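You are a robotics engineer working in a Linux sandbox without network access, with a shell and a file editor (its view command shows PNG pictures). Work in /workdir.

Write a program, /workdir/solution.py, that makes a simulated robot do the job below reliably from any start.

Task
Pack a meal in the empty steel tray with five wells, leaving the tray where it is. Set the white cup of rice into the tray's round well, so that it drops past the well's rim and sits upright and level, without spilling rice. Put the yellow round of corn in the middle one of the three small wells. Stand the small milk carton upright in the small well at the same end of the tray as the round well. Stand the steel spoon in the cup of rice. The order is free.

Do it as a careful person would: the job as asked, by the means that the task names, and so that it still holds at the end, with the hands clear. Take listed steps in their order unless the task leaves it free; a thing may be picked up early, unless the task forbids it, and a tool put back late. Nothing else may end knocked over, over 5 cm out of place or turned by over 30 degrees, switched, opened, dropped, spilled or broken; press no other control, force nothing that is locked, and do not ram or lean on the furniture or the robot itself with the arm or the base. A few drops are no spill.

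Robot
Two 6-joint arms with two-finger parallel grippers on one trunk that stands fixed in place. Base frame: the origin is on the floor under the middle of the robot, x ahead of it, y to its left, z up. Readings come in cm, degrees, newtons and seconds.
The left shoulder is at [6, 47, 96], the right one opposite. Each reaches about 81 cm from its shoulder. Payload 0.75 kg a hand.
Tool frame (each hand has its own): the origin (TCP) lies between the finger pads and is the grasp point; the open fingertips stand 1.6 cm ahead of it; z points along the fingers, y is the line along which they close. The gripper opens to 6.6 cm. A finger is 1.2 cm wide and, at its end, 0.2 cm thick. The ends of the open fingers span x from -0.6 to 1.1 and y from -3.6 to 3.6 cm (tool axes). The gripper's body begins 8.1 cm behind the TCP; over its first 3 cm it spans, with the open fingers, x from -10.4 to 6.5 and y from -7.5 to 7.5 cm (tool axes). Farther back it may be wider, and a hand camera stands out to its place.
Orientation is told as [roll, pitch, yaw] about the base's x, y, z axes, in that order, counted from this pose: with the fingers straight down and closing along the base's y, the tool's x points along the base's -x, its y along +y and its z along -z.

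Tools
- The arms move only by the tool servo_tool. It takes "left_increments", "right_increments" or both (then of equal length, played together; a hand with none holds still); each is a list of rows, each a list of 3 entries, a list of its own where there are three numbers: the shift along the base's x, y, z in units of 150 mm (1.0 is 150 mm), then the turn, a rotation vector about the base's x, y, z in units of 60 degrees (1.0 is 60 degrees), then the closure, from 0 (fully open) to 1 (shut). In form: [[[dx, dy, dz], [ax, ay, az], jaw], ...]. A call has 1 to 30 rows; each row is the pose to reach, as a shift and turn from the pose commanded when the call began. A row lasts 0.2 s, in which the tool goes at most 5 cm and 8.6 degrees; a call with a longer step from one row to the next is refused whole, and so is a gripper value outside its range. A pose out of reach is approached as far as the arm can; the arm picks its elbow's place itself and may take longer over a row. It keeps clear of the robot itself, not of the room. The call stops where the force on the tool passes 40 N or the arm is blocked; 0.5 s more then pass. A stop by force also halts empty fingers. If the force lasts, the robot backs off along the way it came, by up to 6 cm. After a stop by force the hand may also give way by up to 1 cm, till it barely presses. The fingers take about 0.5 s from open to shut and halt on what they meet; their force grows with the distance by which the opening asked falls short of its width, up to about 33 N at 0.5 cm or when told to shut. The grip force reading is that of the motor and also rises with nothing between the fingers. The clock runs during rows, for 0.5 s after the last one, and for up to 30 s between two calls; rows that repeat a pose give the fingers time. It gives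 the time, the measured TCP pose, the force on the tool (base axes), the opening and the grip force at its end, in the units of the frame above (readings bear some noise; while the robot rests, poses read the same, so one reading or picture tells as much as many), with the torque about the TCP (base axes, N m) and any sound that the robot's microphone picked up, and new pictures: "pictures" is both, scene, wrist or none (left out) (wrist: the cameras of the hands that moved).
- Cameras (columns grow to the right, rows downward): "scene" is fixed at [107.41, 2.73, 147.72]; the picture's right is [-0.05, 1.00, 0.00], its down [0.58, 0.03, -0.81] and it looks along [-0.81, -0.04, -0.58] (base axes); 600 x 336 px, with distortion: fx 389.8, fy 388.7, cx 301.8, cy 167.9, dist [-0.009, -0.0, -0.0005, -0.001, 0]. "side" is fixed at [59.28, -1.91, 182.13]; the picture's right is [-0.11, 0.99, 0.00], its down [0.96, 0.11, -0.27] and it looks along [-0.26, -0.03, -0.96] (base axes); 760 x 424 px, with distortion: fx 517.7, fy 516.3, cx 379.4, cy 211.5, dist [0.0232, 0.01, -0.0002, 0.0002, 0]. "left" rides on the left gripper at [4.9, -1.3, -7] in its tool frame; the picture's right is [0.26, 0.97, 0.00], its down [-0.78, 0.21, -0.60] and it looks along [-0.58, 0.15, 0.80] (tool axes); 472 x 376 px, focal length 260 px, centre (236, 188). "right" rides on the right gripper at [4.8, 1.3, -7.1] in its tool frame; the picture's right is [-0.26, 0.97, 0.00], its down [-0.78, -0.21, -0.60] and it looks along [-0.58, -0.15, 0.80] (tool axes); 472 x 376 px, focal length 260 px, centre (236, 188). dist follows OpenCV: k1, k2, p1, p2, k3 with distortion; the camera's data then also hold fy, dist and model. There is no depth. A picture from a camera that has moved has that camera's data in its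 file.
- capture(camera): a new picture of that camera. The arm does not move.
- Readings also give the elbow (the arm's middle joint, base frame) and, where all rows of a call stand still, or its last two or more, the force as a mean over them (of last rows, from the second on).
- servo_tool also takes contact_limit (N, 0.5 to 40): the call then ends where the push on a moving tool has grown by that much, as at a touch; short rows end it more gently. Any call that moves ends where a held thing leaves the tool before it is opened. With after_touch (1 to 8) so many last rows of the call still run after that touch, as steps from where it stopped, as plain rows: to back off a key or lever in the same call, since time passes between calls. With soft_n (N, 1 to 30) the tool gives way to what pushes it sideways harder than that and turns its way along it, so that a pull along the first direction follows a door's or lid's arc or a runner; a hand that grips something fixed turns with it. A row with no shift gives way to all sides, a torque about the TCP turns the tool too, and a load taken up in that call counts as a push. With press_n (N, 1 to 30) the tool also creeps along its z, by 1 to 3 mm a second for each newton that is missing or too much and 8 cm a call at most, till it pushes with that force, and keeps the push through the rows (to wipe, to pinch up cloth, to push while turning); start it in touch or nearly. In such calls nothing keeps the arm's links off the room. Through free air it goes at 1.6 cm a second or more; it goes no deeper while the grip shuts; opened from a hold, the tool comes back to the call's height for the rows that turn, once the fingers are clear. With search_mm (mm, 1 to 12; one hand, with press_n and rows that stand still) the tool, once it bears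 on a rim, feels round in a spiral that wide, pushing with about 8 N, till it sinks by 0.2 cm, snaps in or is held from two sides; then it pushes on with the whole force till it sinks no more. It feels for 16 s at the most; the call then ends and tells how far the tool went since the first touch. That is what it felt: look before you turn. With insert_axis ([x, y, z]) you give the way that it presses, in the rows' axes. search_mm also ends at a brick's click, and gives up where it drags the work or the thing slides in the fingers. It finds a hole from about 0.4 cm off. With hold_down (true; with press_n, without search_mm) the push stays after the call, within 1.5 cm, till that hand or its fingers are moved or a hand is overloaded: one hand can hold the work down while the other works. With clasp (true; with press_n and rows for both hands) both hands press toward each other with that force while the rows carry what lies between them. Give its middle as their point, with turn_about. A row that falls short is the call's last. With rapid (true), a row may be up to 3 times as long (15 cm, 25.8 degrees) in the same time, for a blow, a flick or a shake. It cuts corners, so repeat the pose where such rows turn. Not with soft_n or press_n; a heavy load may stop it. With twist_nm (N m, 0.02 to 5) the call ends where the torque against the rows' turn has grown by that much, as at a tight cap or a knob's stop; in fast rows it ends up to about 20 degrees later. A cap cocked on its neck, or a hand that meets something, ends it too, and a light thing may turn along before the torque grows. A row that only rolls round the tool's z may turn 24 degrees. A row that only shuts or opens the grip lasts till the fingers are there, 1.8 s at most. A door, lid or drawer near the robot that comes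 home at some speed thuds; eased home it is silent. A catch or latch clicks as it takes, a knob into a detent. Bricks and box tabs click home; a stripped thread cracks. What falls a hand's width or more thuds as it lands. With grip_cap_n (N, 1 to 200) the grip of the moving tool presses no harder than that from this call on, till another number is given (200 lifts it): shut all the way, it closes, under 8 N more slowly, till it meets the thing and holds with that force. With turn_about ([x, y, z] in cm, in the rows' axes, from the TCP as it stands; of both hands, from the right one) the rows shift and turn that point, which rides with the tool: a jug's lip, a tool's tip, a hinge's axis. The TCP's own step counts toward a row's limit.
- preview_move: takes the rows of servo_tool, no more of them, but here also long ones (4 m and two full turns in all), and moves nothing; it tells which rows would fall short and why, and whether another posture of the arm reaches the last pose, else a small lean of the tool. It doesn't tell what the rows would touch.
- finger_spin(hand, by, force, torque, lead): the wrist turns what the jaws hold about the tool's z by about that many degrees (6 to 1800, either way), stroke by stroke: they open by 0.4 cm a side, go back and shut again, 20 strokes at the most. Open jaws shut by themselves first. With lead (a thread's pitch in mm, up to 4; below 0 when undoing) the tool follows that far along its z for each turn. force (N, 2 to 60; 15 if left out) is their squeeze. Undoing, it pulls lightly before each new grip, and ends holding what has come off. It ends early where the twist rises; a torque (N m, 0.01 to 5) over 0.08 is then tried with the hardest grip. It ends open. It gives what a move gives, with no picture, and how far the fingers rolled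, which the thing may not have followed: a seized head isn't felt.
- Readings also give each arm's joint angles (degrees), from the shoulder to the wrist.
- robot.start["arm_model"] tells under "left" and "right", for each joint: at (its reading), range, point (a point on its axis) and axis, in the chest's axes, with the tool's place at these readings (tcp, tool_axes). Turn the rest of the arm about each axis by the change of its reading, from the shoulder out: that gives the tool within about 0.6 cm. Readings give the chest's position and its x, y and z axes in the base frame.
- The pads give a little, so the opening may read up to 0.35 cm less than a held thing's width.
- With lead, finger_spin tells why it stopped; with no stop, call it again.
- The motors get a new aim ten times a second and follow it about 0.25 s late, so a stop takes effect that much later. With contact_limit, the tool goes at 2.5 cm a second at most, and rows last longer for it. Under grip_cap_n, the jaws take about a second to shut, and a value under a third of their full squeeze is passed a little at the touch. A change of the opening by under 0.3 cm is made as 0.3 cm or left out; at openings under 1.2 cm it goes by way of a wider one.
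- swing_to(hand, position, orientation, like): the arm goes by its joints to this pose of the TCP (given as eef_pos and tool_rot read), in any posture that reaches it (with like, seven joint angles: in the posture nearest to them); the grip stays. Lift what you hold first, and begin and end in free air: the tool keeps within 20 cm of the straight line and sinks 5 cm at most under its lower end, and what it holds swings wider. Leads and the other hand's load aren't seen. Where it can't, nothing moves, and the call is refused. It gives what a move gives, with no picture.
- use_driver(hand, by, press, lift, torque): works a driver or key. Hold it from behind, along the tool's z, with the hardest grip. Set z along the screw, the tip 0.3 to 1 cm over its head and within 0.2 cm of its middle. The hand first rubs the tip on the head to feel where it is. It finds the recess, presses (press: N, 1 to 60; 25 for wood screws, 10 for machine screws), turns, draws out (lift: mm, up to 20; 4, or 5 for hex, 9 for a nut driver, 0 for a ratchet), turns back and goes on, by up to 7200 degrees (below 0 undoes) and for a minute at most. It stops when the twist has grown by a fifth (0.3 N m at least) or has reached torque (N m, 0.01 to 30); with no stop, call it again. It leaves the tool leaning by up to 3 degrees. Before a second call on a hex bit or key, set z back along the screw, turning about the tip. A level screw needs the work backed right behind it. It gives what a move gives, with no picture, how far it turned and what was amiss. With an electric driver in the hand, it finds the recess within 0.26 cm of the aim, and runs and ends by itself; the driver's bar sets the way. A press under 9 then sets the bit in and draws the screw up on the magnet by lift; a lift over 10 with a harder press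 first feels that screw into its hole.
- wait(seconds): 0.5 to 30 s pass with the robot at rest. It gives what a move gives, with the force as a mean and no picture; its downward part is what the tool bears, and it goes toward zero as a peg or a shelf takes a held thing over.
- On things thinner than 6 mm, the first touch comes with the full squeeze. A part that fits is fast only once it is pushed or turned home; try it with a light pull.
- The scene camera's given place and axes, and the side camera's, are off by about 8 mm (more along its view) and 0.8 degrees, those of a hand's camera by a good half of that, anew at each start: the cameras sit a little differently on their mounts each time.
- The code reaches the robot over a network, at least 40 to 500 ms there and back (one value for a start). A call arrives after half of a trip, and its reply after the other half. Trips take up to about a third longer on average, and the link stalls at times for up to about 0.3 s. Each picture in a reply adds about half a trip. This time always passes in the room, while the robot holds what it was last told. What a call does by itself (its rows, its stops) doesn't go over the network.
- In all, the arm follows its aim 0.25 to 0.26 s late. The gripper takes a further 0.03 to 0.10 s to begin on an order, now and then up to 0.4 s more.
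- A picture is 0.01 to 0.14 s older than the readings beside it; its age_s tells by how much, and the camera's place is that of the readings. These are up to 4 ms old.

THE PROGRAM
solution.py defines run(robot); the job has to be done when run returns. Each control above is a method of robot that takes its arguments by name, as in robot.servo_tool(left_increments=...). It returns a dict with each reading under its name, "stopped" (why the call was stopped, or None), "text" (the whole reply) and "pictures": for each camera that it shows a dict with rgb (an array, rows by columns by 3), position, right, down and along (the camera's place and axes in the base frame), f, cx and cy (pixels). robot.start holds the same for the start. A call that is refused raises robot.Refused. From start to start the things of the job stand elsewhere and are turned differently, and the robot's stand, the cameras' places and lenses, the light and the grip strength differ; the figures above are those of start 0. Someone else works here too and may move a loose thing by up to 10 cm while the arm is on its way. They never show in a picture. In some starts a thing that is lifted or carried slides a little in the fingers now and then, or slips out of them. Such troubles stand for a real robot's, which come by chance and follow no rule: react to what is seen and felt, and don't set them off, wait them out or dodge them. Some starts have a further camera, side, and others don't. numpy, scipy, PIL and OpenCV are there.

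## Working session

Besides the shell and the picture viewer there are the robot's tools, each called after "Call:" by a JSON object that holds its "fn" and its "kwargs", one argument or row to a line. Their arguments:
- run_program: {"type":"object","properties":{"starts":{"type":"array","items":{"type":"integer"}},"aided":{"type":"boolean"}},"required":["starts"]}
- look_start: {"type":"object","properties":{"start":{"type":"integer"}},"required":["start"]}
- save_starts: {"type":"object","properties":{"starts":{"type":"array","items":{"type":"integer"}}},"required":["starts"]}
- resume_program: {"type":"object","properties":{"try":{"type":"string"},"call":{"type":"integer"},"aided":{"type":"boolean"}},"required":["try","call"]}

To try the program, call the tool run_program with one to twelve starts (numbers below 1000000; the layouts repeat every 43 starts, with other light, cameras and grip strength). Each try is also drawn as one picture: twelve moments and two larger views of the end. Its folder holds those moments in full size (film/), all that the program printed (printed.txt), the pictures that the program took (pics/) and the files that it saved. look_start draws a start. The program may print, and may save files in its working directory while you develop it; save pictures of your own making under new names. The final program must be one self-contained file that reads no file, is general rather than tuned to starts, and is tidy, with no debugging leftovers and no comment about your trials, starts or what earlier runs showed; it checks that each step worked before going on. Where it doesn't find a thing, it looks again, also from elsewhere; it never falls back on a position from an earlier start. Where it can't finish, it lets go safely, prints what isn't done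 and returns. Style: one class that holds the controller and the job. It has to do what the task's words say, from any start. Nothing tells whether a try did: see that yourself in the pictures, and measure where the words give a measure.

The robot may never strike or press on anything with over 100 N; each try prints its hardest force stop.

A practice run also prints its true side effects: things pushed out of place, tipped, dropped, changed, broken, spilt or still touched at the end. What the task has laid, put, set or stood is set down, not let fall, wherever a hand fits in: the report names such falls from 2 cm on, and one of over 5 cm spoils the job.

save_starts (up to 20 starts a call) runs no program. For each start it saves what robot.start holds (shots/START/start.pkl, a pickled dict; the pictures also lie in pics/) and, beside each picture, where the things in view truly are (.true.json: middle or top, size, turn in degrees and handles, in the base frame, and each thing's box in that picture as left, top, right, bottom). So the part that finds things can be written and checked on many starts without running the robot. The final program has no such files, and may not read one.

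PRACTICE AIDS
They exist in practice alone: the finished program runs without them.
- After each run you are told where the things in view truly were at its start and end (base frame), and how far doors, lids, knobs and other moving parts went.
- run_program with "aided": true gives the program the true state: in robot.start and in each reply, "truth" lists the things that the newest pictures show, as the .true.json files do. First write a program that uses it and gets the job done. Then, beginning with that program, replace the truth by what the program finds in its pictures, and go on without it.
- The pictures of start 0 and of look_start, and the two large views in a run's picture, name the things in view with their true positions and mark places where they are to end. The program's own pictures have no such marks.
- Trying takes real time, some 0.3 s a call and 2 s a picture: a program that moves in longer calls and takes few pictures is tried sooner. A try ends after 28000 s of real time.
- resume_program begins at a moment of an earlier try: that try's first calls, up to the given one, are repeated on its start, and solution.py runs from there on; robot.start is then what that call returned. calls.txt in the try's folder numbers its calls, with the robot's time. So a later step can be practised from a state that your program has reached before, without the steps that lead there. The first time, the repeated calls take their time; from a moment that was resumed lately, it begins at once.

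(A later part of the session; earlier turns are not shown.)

Call:
{"fn": "run_program", "kwargs": {
  "starts": [10,16,17,18,19,20,21,22],
  "aided": true
}}

```text
start 10: the program ran to its end; ended at 831 s after 371 calls; force stops 0; side effects: none; picture: runs/016_start10/film.png
truly, at the start (base frame, cm): rice measuring cup middle [38.1, -36.9, 88.5], turned 154.0 degrees; left meal tray round well top [69.6, -13.1, 85.3], turned 80.0 degrees; corn round middle [54.7, 13.7, 86.8], turned -76.0 degrees; left meal tray middle small well top [59.4, -21.5, 85.3], turned 80.0 degrees; small plain milk carton middle [36.7, 4.1, 89.7], turned -66.0 degrees; left meal tray corner well top [68.6, -23.1, 85.3], turned 80.0 degrees; tasting spoon middle [35.1, -12.4, 85.2], turned -85.0 degrees; steel meal tray middle [60.3, -16.2, 87.3], turned 80.0 degrees; cup sealer lever middle [65.2, -45.0, 110.3], turned to -0.0 degrees (shut 0.0, open 63.0); counter cloth middle [39.4, 31.8, 85.1], its own corners [[49.5, 25.9, 85.1], [49.4, 26.1, 85.3], [29.4, 26.4, 85.2], [29.5, 26.1, 85.1]], 52% lying open; cup sealer switch middle [48.7, -59.5, 89.0], turned to 0.0 degrees (shut 0.0, open 90.0)
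truly, at the end (base frame, cm): rice measuring cup middle [69.2, -13.1, 88.9], turned 142.0 degrees; left meal tray round well top [69.5, -13.1, 85.3], turned 80.0 degrees; corn round middle [59.7, -21.5, 87.1], turned -113.0 degrees; left meal tray middle small well top [59.4, -21.5, 85.3], turned 80.0 degrees; small plain milk carton middle [37.1, 3.2, 89.7], turned -64.0 degrees; left meal tray corner well top [68.5, -23.1, 85.3], turned 80.0 degrees; tasting spoon middle [35.1, -12.4, 85.2], turned -85.0 degrees; counter cloth middle [39.4, 31.8, 85.1], its own corners [[49.5, 25.9, 85.1], [49.4, 26.1, 85.3], [29.4, 26.4, 85.2], [29.5, 26.1, 85.1]], 52% lying open; label printer start button middle [58.3, 40.0, 93.2], slid to -0.0 (shut 0.0, open 0.5); cup sealer lever middle [65.2, -45.0, 110.3], turned to -0.0 degrees (shut 0.0, open 63.0); cup sealer switch middle [48.7, -59.5, 89.0], turned to 0.0 degrees (shut 0.0, open 90.0)
truly, parts that move: cup sealer lever turns from 0 (shut) to 63 (open) degrees: -0 at the start, -0 to -0 on the way, -0 at the end; cup sealer switch turns from 0 (shut) to 90 (open) degrees: 0 at the start, 0 to 0 on the way, 0 at the end; label printer start button slides from 0 (shut) to 5 (open) mm: -0 at the start, -0 to -0 on the way, -0 at the end; packing counter third column first drawer slides from 0 (shut) to 432 (open) mm: 0 at the start, 0 to 0 on the way, 0 at the end; sealing film roll turns from 0 (shut) to 360 (open) degrees: 0 at the start, 0 to 0 on the way, 0 at the end; packing counter third column second drawer slides from 0 (shut) to 432 (open) mm: 0 at the start, 0 to 0 on the way, 0 at the end

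start 16: the program ran to its end; ended at 313 s after 164 calls; force stops 0; side effects: none; picture: runs/016_start16/film.png
truly, at the start (base frame, cm): rice measuring cup middle [46.2, -29.3, 88.5], turned -96.0 degrees; left meal tray round well top [49.8, -9.6, 85.3], turned -90.0 degrees; corn round middle [43.4, 14.2, 86.8], turned -47.0 degrees; left meal tray middle small well top [58.4, 0.4, 85.3], turned -90.0 degrees; small plain milk carton middle [39.7, 4.5, 89.7], turned 46.0 degrees; left meal tray corner well top [49.1, 0.4, 85.3], turned -90.0 degrees; tasting spoon middle [35.3, -17.3, 85.2], turned 113.0 degrees; counter cloth middle [39.4, 26.8, 85.1], its own corners [[49.5, 20.9, 85.1], [49.4, 21.1, 85.3], [29.4, 21.4, 85.2], [29.5, 21.1, 85.1]], 52% lying open; steel meal tray middle [58.4, -5.0, 87.3], turned -90.0 degrees
truly, at the end (base frame, cm): rice measuring cup middle [50.4, -9.2, 88.9], turned -94.0 degrees; left meal tray round well top [50.1, -9.2, 85.3], turned -90.0 degrees; corn round middle [58.7, 1.0, 87.1], turned -3.0 degrees; left meal tray middle small well top [58.7, 0.8, 85.3], turned -90.0 degrees; small plain milk carton middle [49.9, 0.7, 90.1], turned 96.0 degrees; left meal tray corner well top [49.4, 0.8, 85.3], turned -90.0 degrees; tasting spoon middle [54.7, -10.8, 93.1], turned 162.0 degrees; counter cloth middle [39.4, 26.8, 85.1], its own corners [[49.5, 20.9, 85.1], [49.4, 21.1, 85.3], [29.4, 21.4, 85.2], [29.5, 21.1, 85.1]], 52% lying open; label printer start button middle [58.3, 35.0, 93.2], slid to -0.0 (shut 0.0, open 0.5); cup sealer lever middle [65.2, -50.0, 110.3], turned to -0.0 degrees (shut 0.0, open 63.0)
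truly, parts that move: label printer start button slides from 0 (shut) to 5 (open) mm: -0 at the start, -0 to -0 on the way, -0 at the end; cup sealer lever turns from 0 (shut) to 63 (open) degrees: -0 at the start, -0 to -0 on the way, -0 at the end; packing counter third column first drawer slides from 0 (shut) to 432 (open) mm: 0 at the start, 0 to 0 on the way, 0 at the end; packing counter third column second drawer slides from 0 (shut) to 432 (open) mm: 0 at the start, 0 to 0 on the way, 0 at the end; cup sealer switch turns from 0 (shut) to 90 (open) degrees: 0 at the start, 0 to 0 on the way, 0 at the end

start 17: the program ran to its end; ended at 405 s after 221 calls; force stops 0; side effects: none; picture: runs/016_start17/film.png
truly, at the start (base frame, cm): rice measuring cup middle [53.1, -31.2, 88.5], turned -177.0 degrees; left meal tray round well top [62.4, -7.9, 85.3], turned 85.0 degrees; corn round middle [42.2, 17.7, 86.8], turned 20.0 degrees; left meal tray middle small well top [52.9, -17.1, 85.3], turned 85.0 degrees; small plain milk carton middle [34.0, 11.4, 89.7], turned 5.0 degrees; left meal tray corner well top [62.2, -17.9, 85.3], turned 85.0 degrees; tasting spoon middle [33.4, -20.1, 85.2], turned 93.0 degrees; steel meal tray middle [53.4, -11.7, 87.3], turned 85.0 degrees; counter cloth middle [39.4, 26.8, 85.1], its own corners [[49.5, 20.9, 85.1], [49.4, 21.1, 85.3], [29.4, 21.4, 85.2], [29.5, 21.1, 85.1]], 52% lying open; cup sealer lever middle [65.2, -50.0, 110.3], turned to -0.0 degrees (shut 0.0, open 63.0); cup sealer switch middle [48.7, -64.5, 89.0], turned to 0.0 degrees (shut 0.0, open 90.0)
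truly, at the end (base frame, cm): rice measuring cup middle [62.6, -7.7, 88.9], turned -158.0 degrees; left meal tray round well top [62.9, -7.7, 85.3], turned 84.0 degrees; corn round middle [53.2, -16.8, 87.1], turned -1.0 degrees; left meal tray middle small well top [53.4, -16.9, 85.3], turned 84.0 degrees; small plain milk carton middle [62.8, -17.6, 90.1], turned -96.0 degrees; left meal tray corner well top [62.6, -17.8, 85.3], turned 84.0 degrees; tasting spoon middle [58.8, -6.9, 92.9], turned 0.0 degrees; counter cloth middle [39.4, 26.8, 85.1], its own corners [[49.5, 20.9, 85.1], [49.4, 21.1, 85.3], [29.4, 21.4, 85.2], [29.5, 21.1, 85.1]], 52% lying open; label printer start button middle [58.3, 35.0, 93.2], slid to -0.0 (shut 0.0, open 0.5); cup sealer lever middle [65.2, -50.0, 110.3], turned to -0.0 degrees (shut 0.0, open 63.0); steel meal tray middle [53.9, -11.5, 87.3], turned 84.0 degrees; cup sealer switch middle [48.7, -64.5, 89.0], turned to 0.0 degrees (shut 0.0, open 90.0)
truly, parts that move: cup sealer lever turns from 0 (shut) to 63 (open) degrees: -0 at the start, -0 to -0 on the way, -0 at the end; cup sealer switch turns from 0 (shut) to 90 (open) degrees: 0 at the start, 0 to 0 on the way, 0 at the end; label printer start button slides from 0 (shut) to 5 (open) mm: -0 at the start, -0 to -0 on the way, -0 at the end; packing counter third column first drawer slides from 0 (shut) to 432 (open) mm: 0 at the start, 0 to 0 on the way, 0 at the end; sealing film roll turns from 0 (shut) to 360 (open) degrees: 0 at the start, 0 to 0 on the way, 0 at the end

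start 18: the program ran to its end; ended at 471 s after 220 calls; force stops 0; side effects: none; picture: runs/016_start18/film.png
truly, at the start (base frame, cm): rice measuring cup middle [59.2, -30.4, 88.5], turned 7.0 degrees; left meal tray round well top [48.0, -8.5, 85.3], turned -114.0 degrees; corn round middle [48.6, 14.2, 86.8], turned 118.0 degrees; left meal tray middle small well top [59.9, -2.8, 85.3], turned -114.0 degrees; small plain milk carton middle [39.0, 12.0, 89.7], turned 170.0 degrees; left meal tray corner well top [51.4, 0.9, 85.3], turned -114.0 degrees; tasting spoon middle [32.1, -11.2, 85.2], turned -92.0 degrees; counter cloth middle [39.4, 31.9, 85.1], its own corners [[49.5, 25.9, 85.1], [49.4, 26.1, 85.3], [29.4, 26.4, 85.2], [29.4, 26.1, 85.1]], 52% lying open; steel meal tray middle [57.7, -7.8, 87.3], turned -114.0 degrees
truly, at the end (base frame, cm): rice measuring cup middle [48.1, -8.4, 88.9], turned -17.0 degrees; left meal tray round well top [47.9, -8.6, 85.3], turned -114.0 degrees; corn round middle [59.5, -3.0, 87.1], turned 125.0 degrees; left meal tray middle small well top [59.8, -2.9, 85.3], turned -114.0 degrees; small plain milk carton middle [51.5, 0.6, 90.1], turned 156.0 degrees; left meal tray corner well top [51.3, 0.8, 85.3], turned -114.0 degrees; tasting spoon middle [32.1, -11.2, 85.2], turned -92.0 degrees; counter cloth middle [39.4, 31.9, 85.1], its own corners [[49.5, 25.9, 85.1], [49.4, 26.1, 85.3], [29.4, 26.4, 85.2], [29.4, 26.1, 85.1]], 52% lying open; label printer start button middle [58.3, 40.0, 93.2], slid to -0.0 (shut 0.0, open 0.5); cup sealer lever middle [65.2, -45.0, 110.3], turned to -0.0 degrees (shut 0.0, open 63.0)
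truly, parts that move: label printer start button slides from 0 (shut) to 5 (open) mm: -0 at the start, -0 to -0 on the way, -0 at the end; cup sealer lever turns from 0 (shut) to 63 (open) degrees: -0 at the start, -0 to -0 on the way, -0 at the end; packing counter third column first drawer slides from 0 (shut) to 432 (open) mm: 0 at the start, 0 to 0 on the way, 0 at the end; cup sealer switch turns from 0 (shut) to 90 (open) degrees: 0 at the start, 0 to 0 on the way, 0 at the end; sealing film roll turns from 0 (shut) to 360 (open) degrees: 0 at the start, 0 to 0 on the way, 0 at the end

start 19: the program ran to its end; ended at 473 s after 199 calls; force stops 0; side effects: none; picture: runs/016_start19/film.png
truly, at the start (base frame, cm): rice measuring cup middle [34.4, -17.9, 88.5], turned -164.0 degrees; left meal tray round well top [53.7, 15.3, 85.3], turned 173.0 degrees; corn round middle [37.8, 31.8, 86.8], turned -87.0 degrees; left meal tray middle small well top [62.6, 5.5, 85.3], turned 173.0 degrees; small plain milk carton middle [31.8, 14.1, 89.7], turned 104.0 degrees; left meal tray corner well top [63.7, 14.8, 85.3], turned 173.0 degrees; tasting spoon middle [32.2, -2.9, 85.2], turned 98.0 degrees; counter cloth middle [39.4, 41.8, 85.1], its own corners [[49.5, 35.9, 85.1], [49.4, 36.1, 85.3], [29.4, 36.4, 85.2], [29.5, 36.1, 85.1]], 52% lying open; steel meal tray middle [57.2, 6.2, 87.3], turned 173.0 degrees
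truly, at the end (base frame, cm): rice measuring cup middle [54.0, 15.3, 88.9], turned -176.0 degrees; left meal tray round well top [53.7, 15.3, 85.3], turned 173.0 degrees; corn round middle [62.1, 5.6, 87.1], turned -64.0 degrees; left meal tray middle small well top [62.6, 5.5, 85.3], turned 173.0 degrees; small plain milk carton middle [31.8, 14.1, 89.7], turned 104.0 degrees; left meal tray corner well top [63.7, 14.8, 85.3], turned 173.0 degrees; tasting spoon middle [52.9, 11.4, 93.2], turned 81.0 degrees; counter cloth middle [39.4, 41.8, 85.1], its own corners [[49.5, 35.9, 85.1], [49.4, 36.1, 85.3], [29.4, 36.4, 85.2], [29.5, 36.1, 85.1]], 52% lying open; cup sealer switch middle [48.7, -49.5, 89.0], turned to 0.0 degrees (shut 0.0, open 90.0); cup sealer lever middle [65.2, -35.0, 110.3], turned to -0.0 degrees (shut 0.0, open 63.0); label printer start button middle [58.3, 50.0, 93.2], slid to -0.0 (shut 0.0, open 0.5)
truly, parts that move: label printer start button slides from 0 (shut) to 5 (open) mm: -0 at the start, -0 to -0 on the way, -0 at the end; cup sealer switch turns from 0 (shut) to 90 (open) degrees: 0 at the start, 0 to 0 on the way, 0 at the end; cup sealer lever turns from 0 (shut) to 63 (open) degrees: -0 at the start, -0 to -0 on the way, -0 at the end; packing counter third column first drawer slides from 0 (shut) to 432 (open) mm: 0 at the start, 0 to 0 on the way, 0 at the end; sealing film roll turns from 0 (shut) to 360 (open) degrees: 0 at the start, 0 to 0 on the way, 0 at the end

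start 20: the program ran to its end; ended at 533 s after 271 calls; force stops 0; side effects: none; picture: runs/016_start20/film.png
truly, at the start (base frame, cm): rice measuring cup middle [40.2, -20.6, 88.5], turned -80.0 degrees; left meal tray round well top [63.9, 4.1, 85.3], turned 70.0 degrees; corn round middle [41.8, 29.0, 86.8], turned 130.0 degrees; left meal tray middle small well top [52.3, -2.2, 85.3], turned 70.0 degrees; small plain milk carton middle [31.3, 21.1, 89.7], turned -105.0 degrees; left meal tray corner well top [61.0, -5.5, 85.3], turned 70.0 degrees; tasting spoon middle [31.7, 4.6, 85.2], turned 90.0 degrees; steel meal tray middle [54.2, 2.8, 87.3], turned 70.0 degrees; counter cloth middle [39.3, 41.9, 85.1], its own corners [[49.5, 35.9, 85.1], [49.4, 36.1, 85.3], [29.4, 36.4, 85.2], [29.4, 36.1, 85.1]], 52% lying open
truly, at the end (base frame, cm): rice measuring cup middle [64.0, 4.6, 88.9], turned -75.0 degrees; left meal tray round well top [63.9, 4.1, 85.3], turned 70.0 degrees; corn round middle [52.3, -2.3, 87.1], turned 139.0 degrees; left meal tray middle small well top [52.3, -2.2, 85.3], turned 70.0 degrees; small plain milk carton middle [60.9, -5.6, 90.1], turned -110.0 degrees; left meal tray corner well top [61.0, -5.5, 85.3], turned 70.0 degrees; tasting spoon middle [60.2, 3.4, 93.2], turned 7.0 degrees; counter cloth middle [39.3, 41.9, 85.1], its own corners [[49.5, 35.9, 85.1], [49.4, 36.1, 85.3], [29.4, 36.4, 85.2], [29.4, 36.1, 85.1]], 52% lying open; cup sealer switch middle [48.7, -49.5, 89.0], turned to 0.0 degrees (shut 0.0, open 90.0); cup sealer lever middle [65.2, -35.0, 110.3], turned to -0.0 degrees (shut 0.0, open 63.0); label printer start button middle [58.3, 50.0, 93.2], slid to -0.0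 (shut 0.0, open 0.5)
truly, parts that move: label printer start button slides from 0 (shut) to 5 (open) mm: -0 at the start, -0 to -0 on the way, -0 at the end; cup sealer switch turns from 0 (shut) to 90 (open) degrees: 0 at the start, 0 to 0 on the way, 0 at the end; cup sealer lever turns from 0 (shut) to 63 (open) degrees: -0 at the start, -0 to -0 on the way, -0 at the end; packing counter third column first drawer slides from 0 (shut) to 432 (open) mm: 0 at the start, 0 to 0 on the way, 0 at the end; sealing film roll turns from 0 (shut) to 360 (open) degrees: 0 at the start, 0 to 0 on the way, 0 at the end

start 21: the program ran to its end; ended at 304 s after 165 calls; force stops 0; side effects: none; picture: runs/016_start21/film.png
truly, at the start (base frame, cm): rice measuring cup middle [38.3, -30.9, 88.5], turned 78.0 degrees; left meal tray round well top [57.4, -2.6, 85.3], turned 13.0 degrees; corn round middle [36.9, 27.4, 86.8], turned -134.0 degrees; left meal tray middle small well top [45.7, 3.6, 85.3], turned 13.0 degrees; small plain milk carton middle [31.4, 16.8, 89.7], turned -10.0 degrees; left meal tray corner well top [47.8, -5.5, 85.3], turned 13.0 degrees; tasting spoon middle [31.4, 3.5, 85.2], turned -92.0 degrees; steel meal tray middle [51.0, 4.8, 87.3], turned 13.0 degrees; counter cloth middle [39.4, 36.8, 85.1], its own corners [[49.5, 30.9, 85.1], [49.4, 31.1, 85.3], [29.4, 31.4, 85.2], [29.5, 31.1, 85.1]], 52% lying open; cup sealer lever middle [65.2, -40.0, 110.3], turned to -0.0 degrees (shut 0.0, open 63.0)
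truly, at the end (base frame, cm): rice measuring cup middle [57.5, -3.0, 88.9], turned 96.0 degrees; left meal tray round well top [57.4, -2.6, 85.3], turned 13.0 degrees; corn round middle [45.7, 3.5, 87.1], turned -137.0 degrees; left meal tray middle small well top [45.7, 3.6, 85.3], turned 13.0 degrees; small plain milk carton middle [48.0, -5.6, 90.1], turned 13.0 degrees; left meal tray corner well top [47.8, -5.5, 85.3], turned 13.0 degrees; tasting spoon middle [57.0, 1.0, 93.1], turned -89.0 degrees; counter cloth middle [39.4, 36.8, 85.1], its own corners [[49.5, 30.9, 85.1], [49.4, 31.1, 85.3], [29.4, 31.4, 85.2], [29.5, 31.1, 85.1]], 52% lying open; label printer start button middle [58.3, 45.0, 93.2], slid to -0.0 (shut 0.0, open 0.5); cup sealer lever middle [65.2, -40.0, 110.3], turned to -0.0 degrees (shut 0.0, open 63.0); cup sealer switch middle [48.7, -54.5, 89.0], turned to 0.0 degrees (shut 0.0, open 90.0); steel meal tray middle [51.0, 4.8, 87.3], turned 13.0 degrees
truly, parts that move: cup sealer lever turns from 0 (shut) to 63 (open) degrees: -0 at the start, -0 to -0 on the way, -0 at the end; label printer start button slides from 0 (shut) to 5 (open) mm: -0 at the start, -0 to -0 on the way, -0 at the end; cup sealer switch turns from 0 (shut) to 90 (open) degrees: 0 at the start, 0 to 0 on the way, 0 at the end; packing counter third column first drawer slides from 0 (shut) to 432 (open) mm: 0 at the start, 0 to 0 on the way, 0 at the end; sealing film roll turns from 0 (shut) to 360 (open) degrees: 0 at the start, 0 to 0 on the way, 0 at the end

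start 22: the program ran to its end; ended at 343 s after 198 calls; force stops 0; side effects: none; picture: runs/016_start22/film.png
truly, at the start (base frame, cm): rice measuring cup middle [45.1, -38.7, 88.5], turned -62.0 degrees; left meal tray round well top [54.4, -5.6, 85.3], turned 179.0 degrees; corn round middle [57.0, 9.4, 86.8], turned 25.0 degrees; left meal tray middle small well top [64.2, -14.4, 85.3], turned 179.0 degrees; small plain milk carton middle [46.4, 5.5, 89.7], turned 110.0 degrees; left meal tray corner well top [64.4, -5.1, 85.3], turned 179.0 degrees; tasting spoon middle [37.4, -8.5, 85.2], turned 112.0 degrees; counter cloth middle [44.4, 31.8, 85.1], its own corners [[54.5, 25.9, 85.1], [54.4, 26.1, 85.3], [34.4, 26.4, 85.2], [34.5, 26.1, 85.1]], 52% lying open; label printer start button middle [63.3, 40.0, 93.2], slid to -0.0 (shut 0.0, open 0.5); steel meal tray middle [58.8, -14.3, 87.3], turned 179.0 degrees
truly, at the end (base frame, cm): rice measuring cup middle [54.4, -5.7, 88.9], turned -63.0 degrees; left meal tray round well top [54.3, -5.7, 85.3], turned 179.0 degrees; corn round middle [64.3, -14.3, 87.1], turned 115.0 degrees; left meal tray middle small well top [64.1, -14.5, 85.3], turned 179.0 degrees; small plain milk carton middle [64.4, -5.3, 90.1], turned 149.0 degrees; left meal tray corner well top [64.3, -5.2, 85.3], turned 179.0 degrees; tasting spoon middle [50.5, -5.1, 93.2], turned -8.0 degrees; counter cloth middle [44.4, 31.8, 85.1], its own corners [[54.5, 25.9, 85.1], [54.4, 26.1, 85.3], [34.4, 26.4, 85.2], [34.5, 26.1, 85.1]], 52% lying open; label printer start button middle [63.3, 40.0, 93.2], slid to -0.0 (shut 0.0, open 0.5); cup sealer switch middle [53.7, -59.5, 89.0], turned to 0.0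 degrees (shut 0.0, open 90.0); steel meal tray middle [58.7, -14.4, 87.3], turned 179.0 degrees
truly, parts that move: label printer start button slides from 0 (shut) to 5 (open) mm: -0 at the start, -0 to -0 on the way, -0 at the end; cup sealer lever turns from 0 (shut) to 63 (open) degrees: -0 at the start, -0 to -0 on the way, -0 at the end; cup sealer switch turns from 0 (shut) to 90 (open) degrees: 0 at the start, 0 to 0 on the way, 0 at the end; packing counter third column first drawer slides from 0 (shut) to 432 (open) mm: 0 at the start, 0 to 0 on the way, 0 at the end; sealing film roll turns from 0 (shut) to 360 (open) degrees: 0 at the start, 0 to 0 on the way, 0 at the end
```

```bash
cd /workdir && cp meal.py /tmp/meal_016.py; python rep.py runs/016* | cut -c1-170 | awk '/^==/{n=0} n++<12' ; grep -n "carton" runs/016_start10/out.txt | cut -c1-170 | sed -n 1,14p; tail -12 runs/016_start18/out.txt | cut -c1-150
```

```text
== 016_start10 corn 0.3 z87.1 t0|cup 0.3 z88.9 t0|cart 41.0 z89.7 t0|spoon r34.1 z85.2 t3 minlik 0.36 Not done: the carton, the spoon. cpu 155 t 830.7
   [129 t266] doubt carton [37.7   4.07 89.66] y111 t0 TRUE d[ 1.   -0.03 -0.04] y-66 t0 0.27
   Setback: the carton is no longer where it was.
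   [143 t299] doubt carton [37.71  4.02 89.75] y110 t1 TRUE d[ 1.01 -0.08  0.05] y-66 t0 0.24
   Setback: the carton is no longer where it was.
   [157 t332] doubt carton [37.7   3.99 89.73] y109 t0 TRUE d[ 1.   -0.11  0.03] y-66 t0 0.21
   Setback: the carton is no longer where it was.
   [171 t365] doubt carton [37.7   4.   89.76] y110 t0 TRUE d[ 1.   -0.1   0.06] y-66 t0 0.23
   Setback: the carton is no longer where it was.
   [185 t399] doubt carton [37.72  3.99 89.73] y110 t1 TRUE d[ 1.02 -0.11  0.03] y-66 t0 0.25
   Setback: the carton is no longer where it was.
   [199 t431] doubt carton [37.74  3.99 89.74] y109 t1 TRUE d[ 1.04 -0.11  0.04] y-66 t0 0.26
== 016_start16 corn 0.2 z87.1 t0|cup 0.3 z88.9 t0|cart 0.5 z90.1 t0|spoon r4.6 z93.1 t59 minlik 0.51 The meal is packed. cpu 48 t 312.9
== 016_start17 corn 0.2 z87.1 t0|cup 0.3 z88.9 t0|cart 0.3 z90.1 t0|spoon r3.9 z92.9 t117 minlik 0.38 The meal is packed. cpu 60 t 404.6
   [102 t200] stop right stopped in row 10 (right hand): the held thing left the tool; the commanded pose is now th [  7.   11.2  94.7  37.1  64.6 100.6]
   Setback: the right arm stopped in row 10 (right hand): the held thing left the tool.
== 016_start18 corn 0.3 z87.1 t0|cup 0.3 z88.9 t0|cart 0.3 z90.1 t0|spoon r16.2 z85.2 t3 minlik 0.36 Not done: the spoon. cpu 91 t 470.9
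   [28 t70] doubt spoon [42.18 28.12 85.26] y-7 t0 TRUE d[10.08 39.32  0.06] y-92 t3 0.37
   [181 t367] doubt spoon [42.27 28.57 85.28] y-3 t0 TRUE d[10.17 39.77  0.08] y-92 t3 0.24
   Setback: the spoon is no longer where it was.
   [190 t385] doubt spoon [42.44 28.15 84.99] y-7 t2 TRUE d[10.34 39.35 -0.21] y-92 t3 0.33
   [192 t393] doubt spoon [42.41 28.16 84.94] y-7 t3 TRUE d[10.31 39.36 -0.26] y-92 t3 0.33
   [194 t402] doubt spoon [42.45 28.16 84.97] y-7 t3 TRUE d[10.35 39.36 -0.23] y-92 t3 0.32
== 016_start19 corn 0.5 z87.1 t0|cup 0.3 z88.9 t0|cart 31.9 z89.7 t0|spoon r4.0 z93.2 t117 minlik 0.29 Not done: the carton. cpu 72 t 472.6
   [89 t210] doubt carton [32.33 14.42 89.51] y106 t0 TRUE d[ 0.53  0.32 -0.19] y104 t0 0.00
   Setback: the carton is no longer where it was.
   [101 t237] doubt carton [32.38 14.33 89.49] y105 t1 TRUE d[ 0.58  0.23 -0.21] y104 t0 0.00
   Setback: the carton is no longer where it was.
   [112 t264] doubt carton [32.38 14.33 89.49] y105 t0 TRUE d[ 0.58  0.23 -0.21] y104 t0 0.00
   Setback: the carton is no longer where it was.
   [124 t292] doubt carton [32.38 14.3  89.51] y105 t1 TRUE d[ 0.58  0.2  -0.19] y104 t0 0.00
   Setback: the carton is no longer where it was.
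   [135 t319] doubt carton [32.37 14.33 89.47] y105 t1 TRUE d[ 0.57  0.23 -0.23] y104 t0 0.00
   Setback: the carton is no longer where it was.
   [147 t347] doubt carton [32.38 14.32 89.5 ] y105 t0 TRUE d[ 0.58  0.22 -0.2 ] y104 t0 0.11
== 016_start20 corn 0.1 z87.1 t0|cup 0.5 z88.9 t0|cart 0.1 z90.1 t0|spoon r4.0 z93.2 t114 minlik 0.35 The meal is packed. cpu 96 t 532.7
   [71 t164] stop right stopped in row 10 (right hand): the held thing left the tool; the commanded pose is now th [34.3 11.8 88.4 -3.4 81.1 34.4]
   Setback: the right arm stopped in row 10 (right hand): the held thing left the tool.
   [94 t206] stop right stopped in row 8 (right hand): the held thing left the tool; the commanded pose is now the [ 23.5   3.5 100.3  -2.9  77.1  23.7]
   Setback: the right arm stopped in row 8 (right hand): the held thing left the tool.
   [115 t248] stop right stopped in row 9 (right hand): the held thing left the tool; the commanded pose is now the [ 21.3   0.5 103.2  -3.   77.3  21.5]
   Setback: the right arm stopped in row 9 (right hand): the held thing left the tool.
== 016_start21 corn 0.1 z87.1 t0|cup 0.4 z88.9 t0|cart 0.2 z90.1 t0|spoon r4.0 z93.1 t114 minlik 0.42 The meal is packed. cpu 48 t 303.6
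== 016_start22 corn 0.3 z87.1 t0|cup 0.1 z88.9 t0|cart 0.1 z90.1 t0|spoon r3.9 z93.2 t114 minlik 0.37 The meal is packed. cpu 51 t 342.8
3:[27 t63] believe carton [37.29  4.04 89.82] y114 t0 TRUE d[ 0.59 -0.06  0.12] y-66 t0 0.51
42:[126 t253] plan carton right m1.00 pick[36.57  3.72 93.29] t50 put[ 68.63 -22.88  93.53] t50 e0 
43:[129 t266] rival carton [37.66  4.04 89.74] y111 t0 TRUE d[ 0.96 -0.06  0.04] y-66 t0 0.22
44:[129 t266] doubt carton [37.7   4.07 89.66] y111 t0 TRUE d[ 1.   -0.03 -0.04] y-66 t0 0.27
45:Setback: the carton is no longer where it was.
46:[139 t285] believe carton [37.23  4.3  89.98] y114 t0 TRUE d[0.53 0.2  0.28] y-66 t0 0.51
47:[139 t285] plan carton right m1.00 pick[36.49  4.   93.46] t50 put[ 68.72 -22.84  93.53] t50 e0 
48:[143 t299] rival carton [34.41  2.56 89.75] y18 t0 TRUE d[-2.29 -1.54  0.05] y-66 t0 0.24
49:[143 t299] doubt carton [37.71  4.02 89.75] y110 t1 TRUE d[ 1.01 -0.08  0.05] y-66 t0 0.24
50:Setback: the carton is no longer where it was.
51:[153 t318] believe carton [37.19  4.3  89.95] y114 t0 TRUE d[0.49 0.2  0.25] y-66 t0 0.51
52:[153 t318] plan carton right m1.00 pick[36.47  3.99 93.43] t50 put[ 68.76 -22.81  93.53] t50 e0 
53:[157 t332] rival carton [34.38  2.59 89.75] y17 t0 TRUE d[-2.32 -1.51  0.05] y-66 t0 0.24
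54:[157 t332] doubt carton [37.7   3.99 89.73] y109 t0 TRUE d[ 1.   -0.11  0.03] y-66 t0 0.21
[179 t361] believe cup [48.5  -8.61 89.02] y-23 t0 TRUE d[ 0.4  -0.21  0.12] y-17 t0 0.59
[179 t361] believe carton [52.    0.35 90.  ] y157 t0 TRUE d[ 0.5  -0.25 -0.1 ] y156 t0 0.52
[179 t361] plan spoon left m1.00 pick[38.03 28.59 86.27] t30 put[42.75 -6.52 96.85] t80 e0.0 
[181 t367] rival spoon [36.94 31.07 85.3 ] y-8 t0 TRUE d[ 4.84 42.27  0.1 ] y-92 t3 0.31
[181 t367] doubt spoon [42.27 28.57 85.28] y-3 t0 TRUE d[10.17 39.77  0.08] y-92 t3 0.24
Setback: the spoon is no longer where it was.
[190 t385] doubt spoon [42.44 28.15 84.99] y-7 t2 TRUE d[10.34 39.35 -0.21] y-92 t3 0.33
[192 t393] doubt spoon [42.41 28.16 84.94] y-7 t3 TRUE d[10.31 39.36 -0.26] y-92 t3 0.33
[194 t402] doubt spoon [42.45 28.16 84.97] y-7 t3 TRUE d[10.35 39.36 -0.23] y-92 t3 0.32
[220 t471] believe spoon [42.06 28.21 85.25] y-8 t2 TRUE d[ 9.96 39.41  0.05] y-92 t3 0.36
Not done: the spoon.
cpu 91 t 470.9
```

```bash
cd /workdir && ls && wc -l src/*.py && cat src/5_job.py
```

```text
__pycache__
build.sh
calls.py
cam.py
cap.py
crops.py
devrun.py
dv.py
err.pkl
fit.py
harness.py
lib.py
m2.py
meal.py
mont.py
mount.pkl
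moves.py
pics
rep.py
runs
shots
show.sh
sil.py
sol_dev.py
solution.py
src
start0
summ.py
t1.py
t10.py
t11.py
t12.py
t13.py
t14.py
t15.py
t16.py
t17.py
t18.py
t19.py
t2.py
t20.py
t21.py
t22.py
t23.py
t24.py
t25.py
t26.py
t27.py
t28.py
t29.py
t3.py
t30.py
t4.py
t5.py
t6.py
t7.py
t8.py
t9.py
track.py
v
  215 src/1_geometry.py
  150 src/2_shapes.py
  199 src/3_pictures.py
  373 src/4_control.py
  202 src/5_job.py
  145 src/6_plan.py
  238 src/7_act.py
 1522 total
    # ------------------------------------------------------------ finding the tray and the fixtures

    def find_tray(self, views, yaws):
        """Takes the place on which the views agree most."""
        found = np.array([peak for view in views for peak in peaks(
            match_map(edge_map(view, COUNTER + TRAY_DECK)[0], TRAY_EDGES, yaws, 0.3), yaws, 1, 3)])
        alike = (norm(found[:, None, :2] - found[:, :2]) < 6) & (abs(wrap(found[:, None, 2] - found[:, 2])) < 15)
        x, y, yaw, _ = found[(alike @ found[:, 3] ** 2 + found[:, 3] ** 2).argmax()]
        self.tray_found_at = standing(x, y, yaw)
        self.forget("tray")
        for view in views:
            self.place_view(view)

    def fixed_views(self):
        """New views of the fixed cameras. If the tray has left its place in them, it is found anew."""
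        state, covariance, tray = self.state.copy(), self.covariance.copy(), self.poses["tray"]
        packed = [name for name in THINGS if self.in_place(name)]
        views = [self.take_view(name) for name in self.fixed_cameras]
        if np.mean([view.tray_fit for view in views]) < 0.8 * self.usual_tray_fit:
            self.state, self.covariance = state, covariance
            self.find_tray(views, yaw_of(tray) + np.arange(-40, 41, 5))
            self.log("tray anew", "tray", self.poses["tray"], step_between(tray, self.poses["tray"]))
            for name in packed:
                self.poses[name] = self.poses["tray"] @ inverse(tray) @ self.poses[name]
        return views

    def find_station(self, views):
        """Slides the orange sealer's shape over the counter till it fills the orange in the views."""
        shape = np.vstack([block(*(np.linspace(a + 0.5, b - 0.5, n) for a, b, n in zip(low, high, (6, 6, 2))))
                           for low, high in SEALER])
        corners = block(np.arange(35, 70), np.arange(-55, -12), [COUNTER])
        score = sum(sample((2 * colour_mask(view, "orange") - 1) * view.free,
                           project(view, corners[:, None] + shape)[0]).mean(1) for view in views)
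        self.station = corners[score.argmax()]

    # ------------------------------------------------------------ finding the things

    def unhidden(self, view, points, name):
        """Which points the view sees past the tray, the fixtures and the other things."""
        toward = view.pose[:3, 3] - points
        reach = np.minimum(np.geomspace(0.5, 45, 26)[:, None], norm(toward))
        rays = points + reach[..., None] * toward / norm(toward)[:, None]
        return self.distance(rays, (name, "spoon")).min(0) > -0.15

    def sights(self, name, pose, views):
        """(view, the thing's edges that can show in it) for the views that see it at this pose."""
        pairs = []
        for view in views:
            edge = own_edges(name, carry(inverse(pose), view.pose[None, :3, 3])[0])
            points = carry(pose, edge[:, :3])
            if sample(view.free, project(view, points)[0]).sum() > 8:
                edge = edge[self.unhidden(view, points, name)]
                if len(edge) > 8:
                    pairs.append((view, edge))
        return pairs

    def likeness(self, name, pose, views):
        """How well the views bear out the thing at this pose: near 1 if they all show it, 0 if none."""
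        agreeing, seen, coloured, shown = np.zeros(2), np.zeros(2), 1.0, 2.0
        # In a well, the carton's blue foot is in the dark.
        sunk = name == "carton" and norm(pose[:3, 3] - self.well(name)[:3, 3]) < 3
        for view, edge in self.sights(name, pose, views):
            support, in_sight = edge_support(view, pose, edge, 0.1)
            parts = np.array([first_part(name, edge), ~first_part(name, edge)])
            agreeing += parts @ support
            seen += parts @ in_sight
            if name in COLOURS and not sunk:
                points = carry(pose, coloured_points(name, carry(inverse(pose), view.pose[None, :3, 3])[0]))
                if len(points):
                    pixels = project(view, points)[0]
                    weight = sample(view.free, pixels) * self.unhidden(view, points, name)
                    coloured += sample(colour_mask(view, COLOURS[name]), pixels) @ weight
                    shown += weight.sum()
        weight = seen / (seen + 20) + 1e-6
        share = np.maximum(agreeing / (seen + 10), 0.01)
        return (share ** (weight / weight.sum())).prod() * min(1.0, 0.75 + weight.min()) * min(1.0, 2 * coloured / shown)

    def fit_thing(self, name, guess, views, spread):
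        """The thing's pose near a guess, and its likeness there.

        spread: six spreads of a step as for stepped, or rows of such steps that it may have made.
        """
        spread = np.diag(spread) if np.ndim(spread) == 1 else spread
        covariance = spread.T @ spread
        sights = self.sights(name, guess, views)
        if not sights:
            return guess, 0.0
        steps = scatter(covariance, 600)
        slack = np.clip(np.sqrt(covariance.diagonal()[:3].max()) / 4, 0.1, 0.3)
        support = sum(edge_support(view, stepped(guess, steps), edge, slack)[0].sum(1) for view, edge in sights)
        step = steps[support.argmax()]
        for slacks in ((slack, 0.1), (0.06, 0.04)):
            step = fit_edges(self.sights(name, stepped(guess, step), views), guess, covariance, slacks, step)[0]
        pose = stepped(guess, step)
        return pose, self.likeness(name, pose, views)

    def colour_map(self, name, views, z):
        """For each cell of the counter, how much the views agree on the thing's colour at height z."""
        votes, seen = 0.0, 0.5
        for view in views:
            pixels = project(view, map_points(COUNTER + z))[0]
            votes = votes + sample(colour_mask(view, COLOURS[name]) * view.free, pixels)
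            seen = seen + sample(view.free, pixels)
        return cv2.GaussianBlur(votes / seen, (0, 0), 1.2 / CELL)

    def guesses(self, name, views, within):
        """Likely poses of a thing that stands as it should, in the cells of the map that within marks."""
        height, edge, yaws = {"cup": (CUP_HEIGHT, CUP_EDGES, [0]),
                              "corn": (CORN_HEIGHT, CORN_EDGES, [0]),
                              "carton": (CARTON[2], CARTON_EDGES[CARTON_EDGES[:, 2] == CARTON[2]], range(0, 180, 10)),
                              "spoon": (0.55, SPOON_EDGES, range(0, 360, 4))}[name]
        maps = [edge_map(view, COUNTER + height) for view in views]
        field = sum(edges for edges, _ in maps) / (sum(free for _, free in maps) + 1)[..., None]
        part = first_part(name, edge)
        first, second = (match_map(field, edges, yaws, 0.2) for edges in (edge[part], edge[~part]))
        scores = (first + second + 2 * np.minimum(first, second)) / 4
        if name in COLOURS:
            scores += self.colour_map(name, views, 2.0)
        skip = (*THINGS, "tray") if name in self.last_seen and name != "spoon" else THINGS
        free = (self.distance(map_points(COUNTER + 1), skip) > 0.5) & (MAP_X > self.station[0] + COUNTER_FRONT - 1)
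        scores[:, ~(free & within)] = -1
        return [standing(x, y, yaw) for x, y, yaw, _ in peaks(scores, yaws, 5, 2.5)]

    def fallen_guesses(self, name, views):
        """Likely poses of the corn or the carton on its side, near where its colour shows."""
        x, y, _, _ = peaks(self.colour_map(name, views, 3.0)[None], [0], 1, 0)[0]
        near = np.arange(-2.5, 2.6, 0.5)
        dx, dy, yaw, face = grid(near, near, np.arange(0, 360, 10), (0, 90) if name == "carton" else (0,))
        height = CORN_RADIUS if name == "corn" else np.where(face, CARTON[0], CARTON[1]) / 2
        poses = standing(x + dx, y + dy, yaw, COUNTER + height) @ spin("x", 90) @ spin("z", face) @ shift(z=-1.8)
        edge = CARTON_EDGES if name == "carton" else CORN_EDGES
        support = sum(edge_support(view, poses, edge[::2], 0.25)[0].sum(1) for view in views)
        return list(poses[np.argsort(-support)[:6]])

    def search(self, name, views, within=True):
        """The likeliest pose of a thing in the views, and its likeness."""
        guesses = self.guesses(name, views, within)
        fits = [self.fit_thing(name, guess, views, ON_COUNTER) for guess in guesses]
        if name in self.last_seen:
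            fits.append(self.fit_thing(name, self.last_seen[name], views, LOOSE))
            if name in COLOURS:
                fits += [self.fit_thing(name, guess, views, CLOSE_UP) for guess in self.fallen_guesses(name, views)]
            if name == "spoon" and self.in_place("cup"):
                fits.append(self.fit_standing_spoon(views))
        return likeliest(fits)

    def believe(self, name, fit, least):
        """Puts a thing on the map if its likeness is good enough, and else takes it off."""
        pose, likeness = fit
        self.log("believe" if likeness > least else "doubt", name, pose, likeness)
        if likeness > least:
            self.poses[name] = pose
            self.last_seen.pop(name, None)
        elif name in self.poses:
            self.last_seen[name] = self.poses.pop(name)
        return likeness > least

    def locate(self, name):
        """Looks for a thing around where it was last seen, then all over the counter."""
        if name in self.last_seen:
            x, y = self.last_seen[name][:2, 3]
            around = block(x + np.linspace(-10, 10, 5), y + np.linspace(-10, 10, 5), [COUNTER + 2])
            hand = min(HANDS, key=lambda hand: abs(SHOULDER[hand][1] - y))
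            for each in HANDS:
                self.park(each)
            views = self.fixed_views()
            for direction in (DOWN, (0.6, 0, -1), (0, 0.7 * MIRROR[hand], -1), (0, -0.5 * MIRROR[hand], -1)):
                views += self.look_from(hand, around, 30, direction)
                if len(views) > len(self.fixed_cameras) + 1 and self.believe(name, self.search(name, views), FOUND):
                    return
        self.tries[name] += 3
        if not self.believe(name, self.search(name, self.survey()), CONFIRMED):
            raise Setback(f"the {name} is nowhere to be seen")

    def look_from(self, hand, points, distance, direction, fingers=False):
        tool = self.vantage(hand, points, distance, np.asarray(direction, float))
        if tool is None:
            return []
        self.travel(hand, tool)
        return [self.take_view(hand, fingers)]

    def survey(self):
        for hand in HANDS:
            self.grip(hand, OPENING)
            self.park(hand)
        views = [self.take_view(name, True) for name in (*self.fixed_cameras, *HANDS)]
        self.find_tray(views, np.arange(0, 360, 5))
        self.find_station(views)
        for hand in HANDS:
            m = MIRROR[hand]
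            tray = carry(self.poses["tray"], TRAY_EDGES[::10, :3])
            front = self.station[0] + COUNTER_FRONT
            strip = block(front + np.array([2, 8, 14]), -m * np.arange(-12, 25, 4), [COUNTER])
            side = block(front + np.arange(2, 31, 7), -m * np.arange(10, 41, 6), [COUNTER + 3])
            for points, distance, direction in ((tray, 32, (0, 0, -1)), (tray, 32, (0.2, m, -1)),
                                                (strip, 32, (0.3, 0, -1)), (side, 34, (0, 0, -1))):
                views += self.look_from(hand, points, distance, direction, True)
            self.park(hand)
        self.recalibrate(views)
        self.usual_tray_fit = np.mean([view.tray_fit for view in views if view.name not in HANDS])
        return views
```

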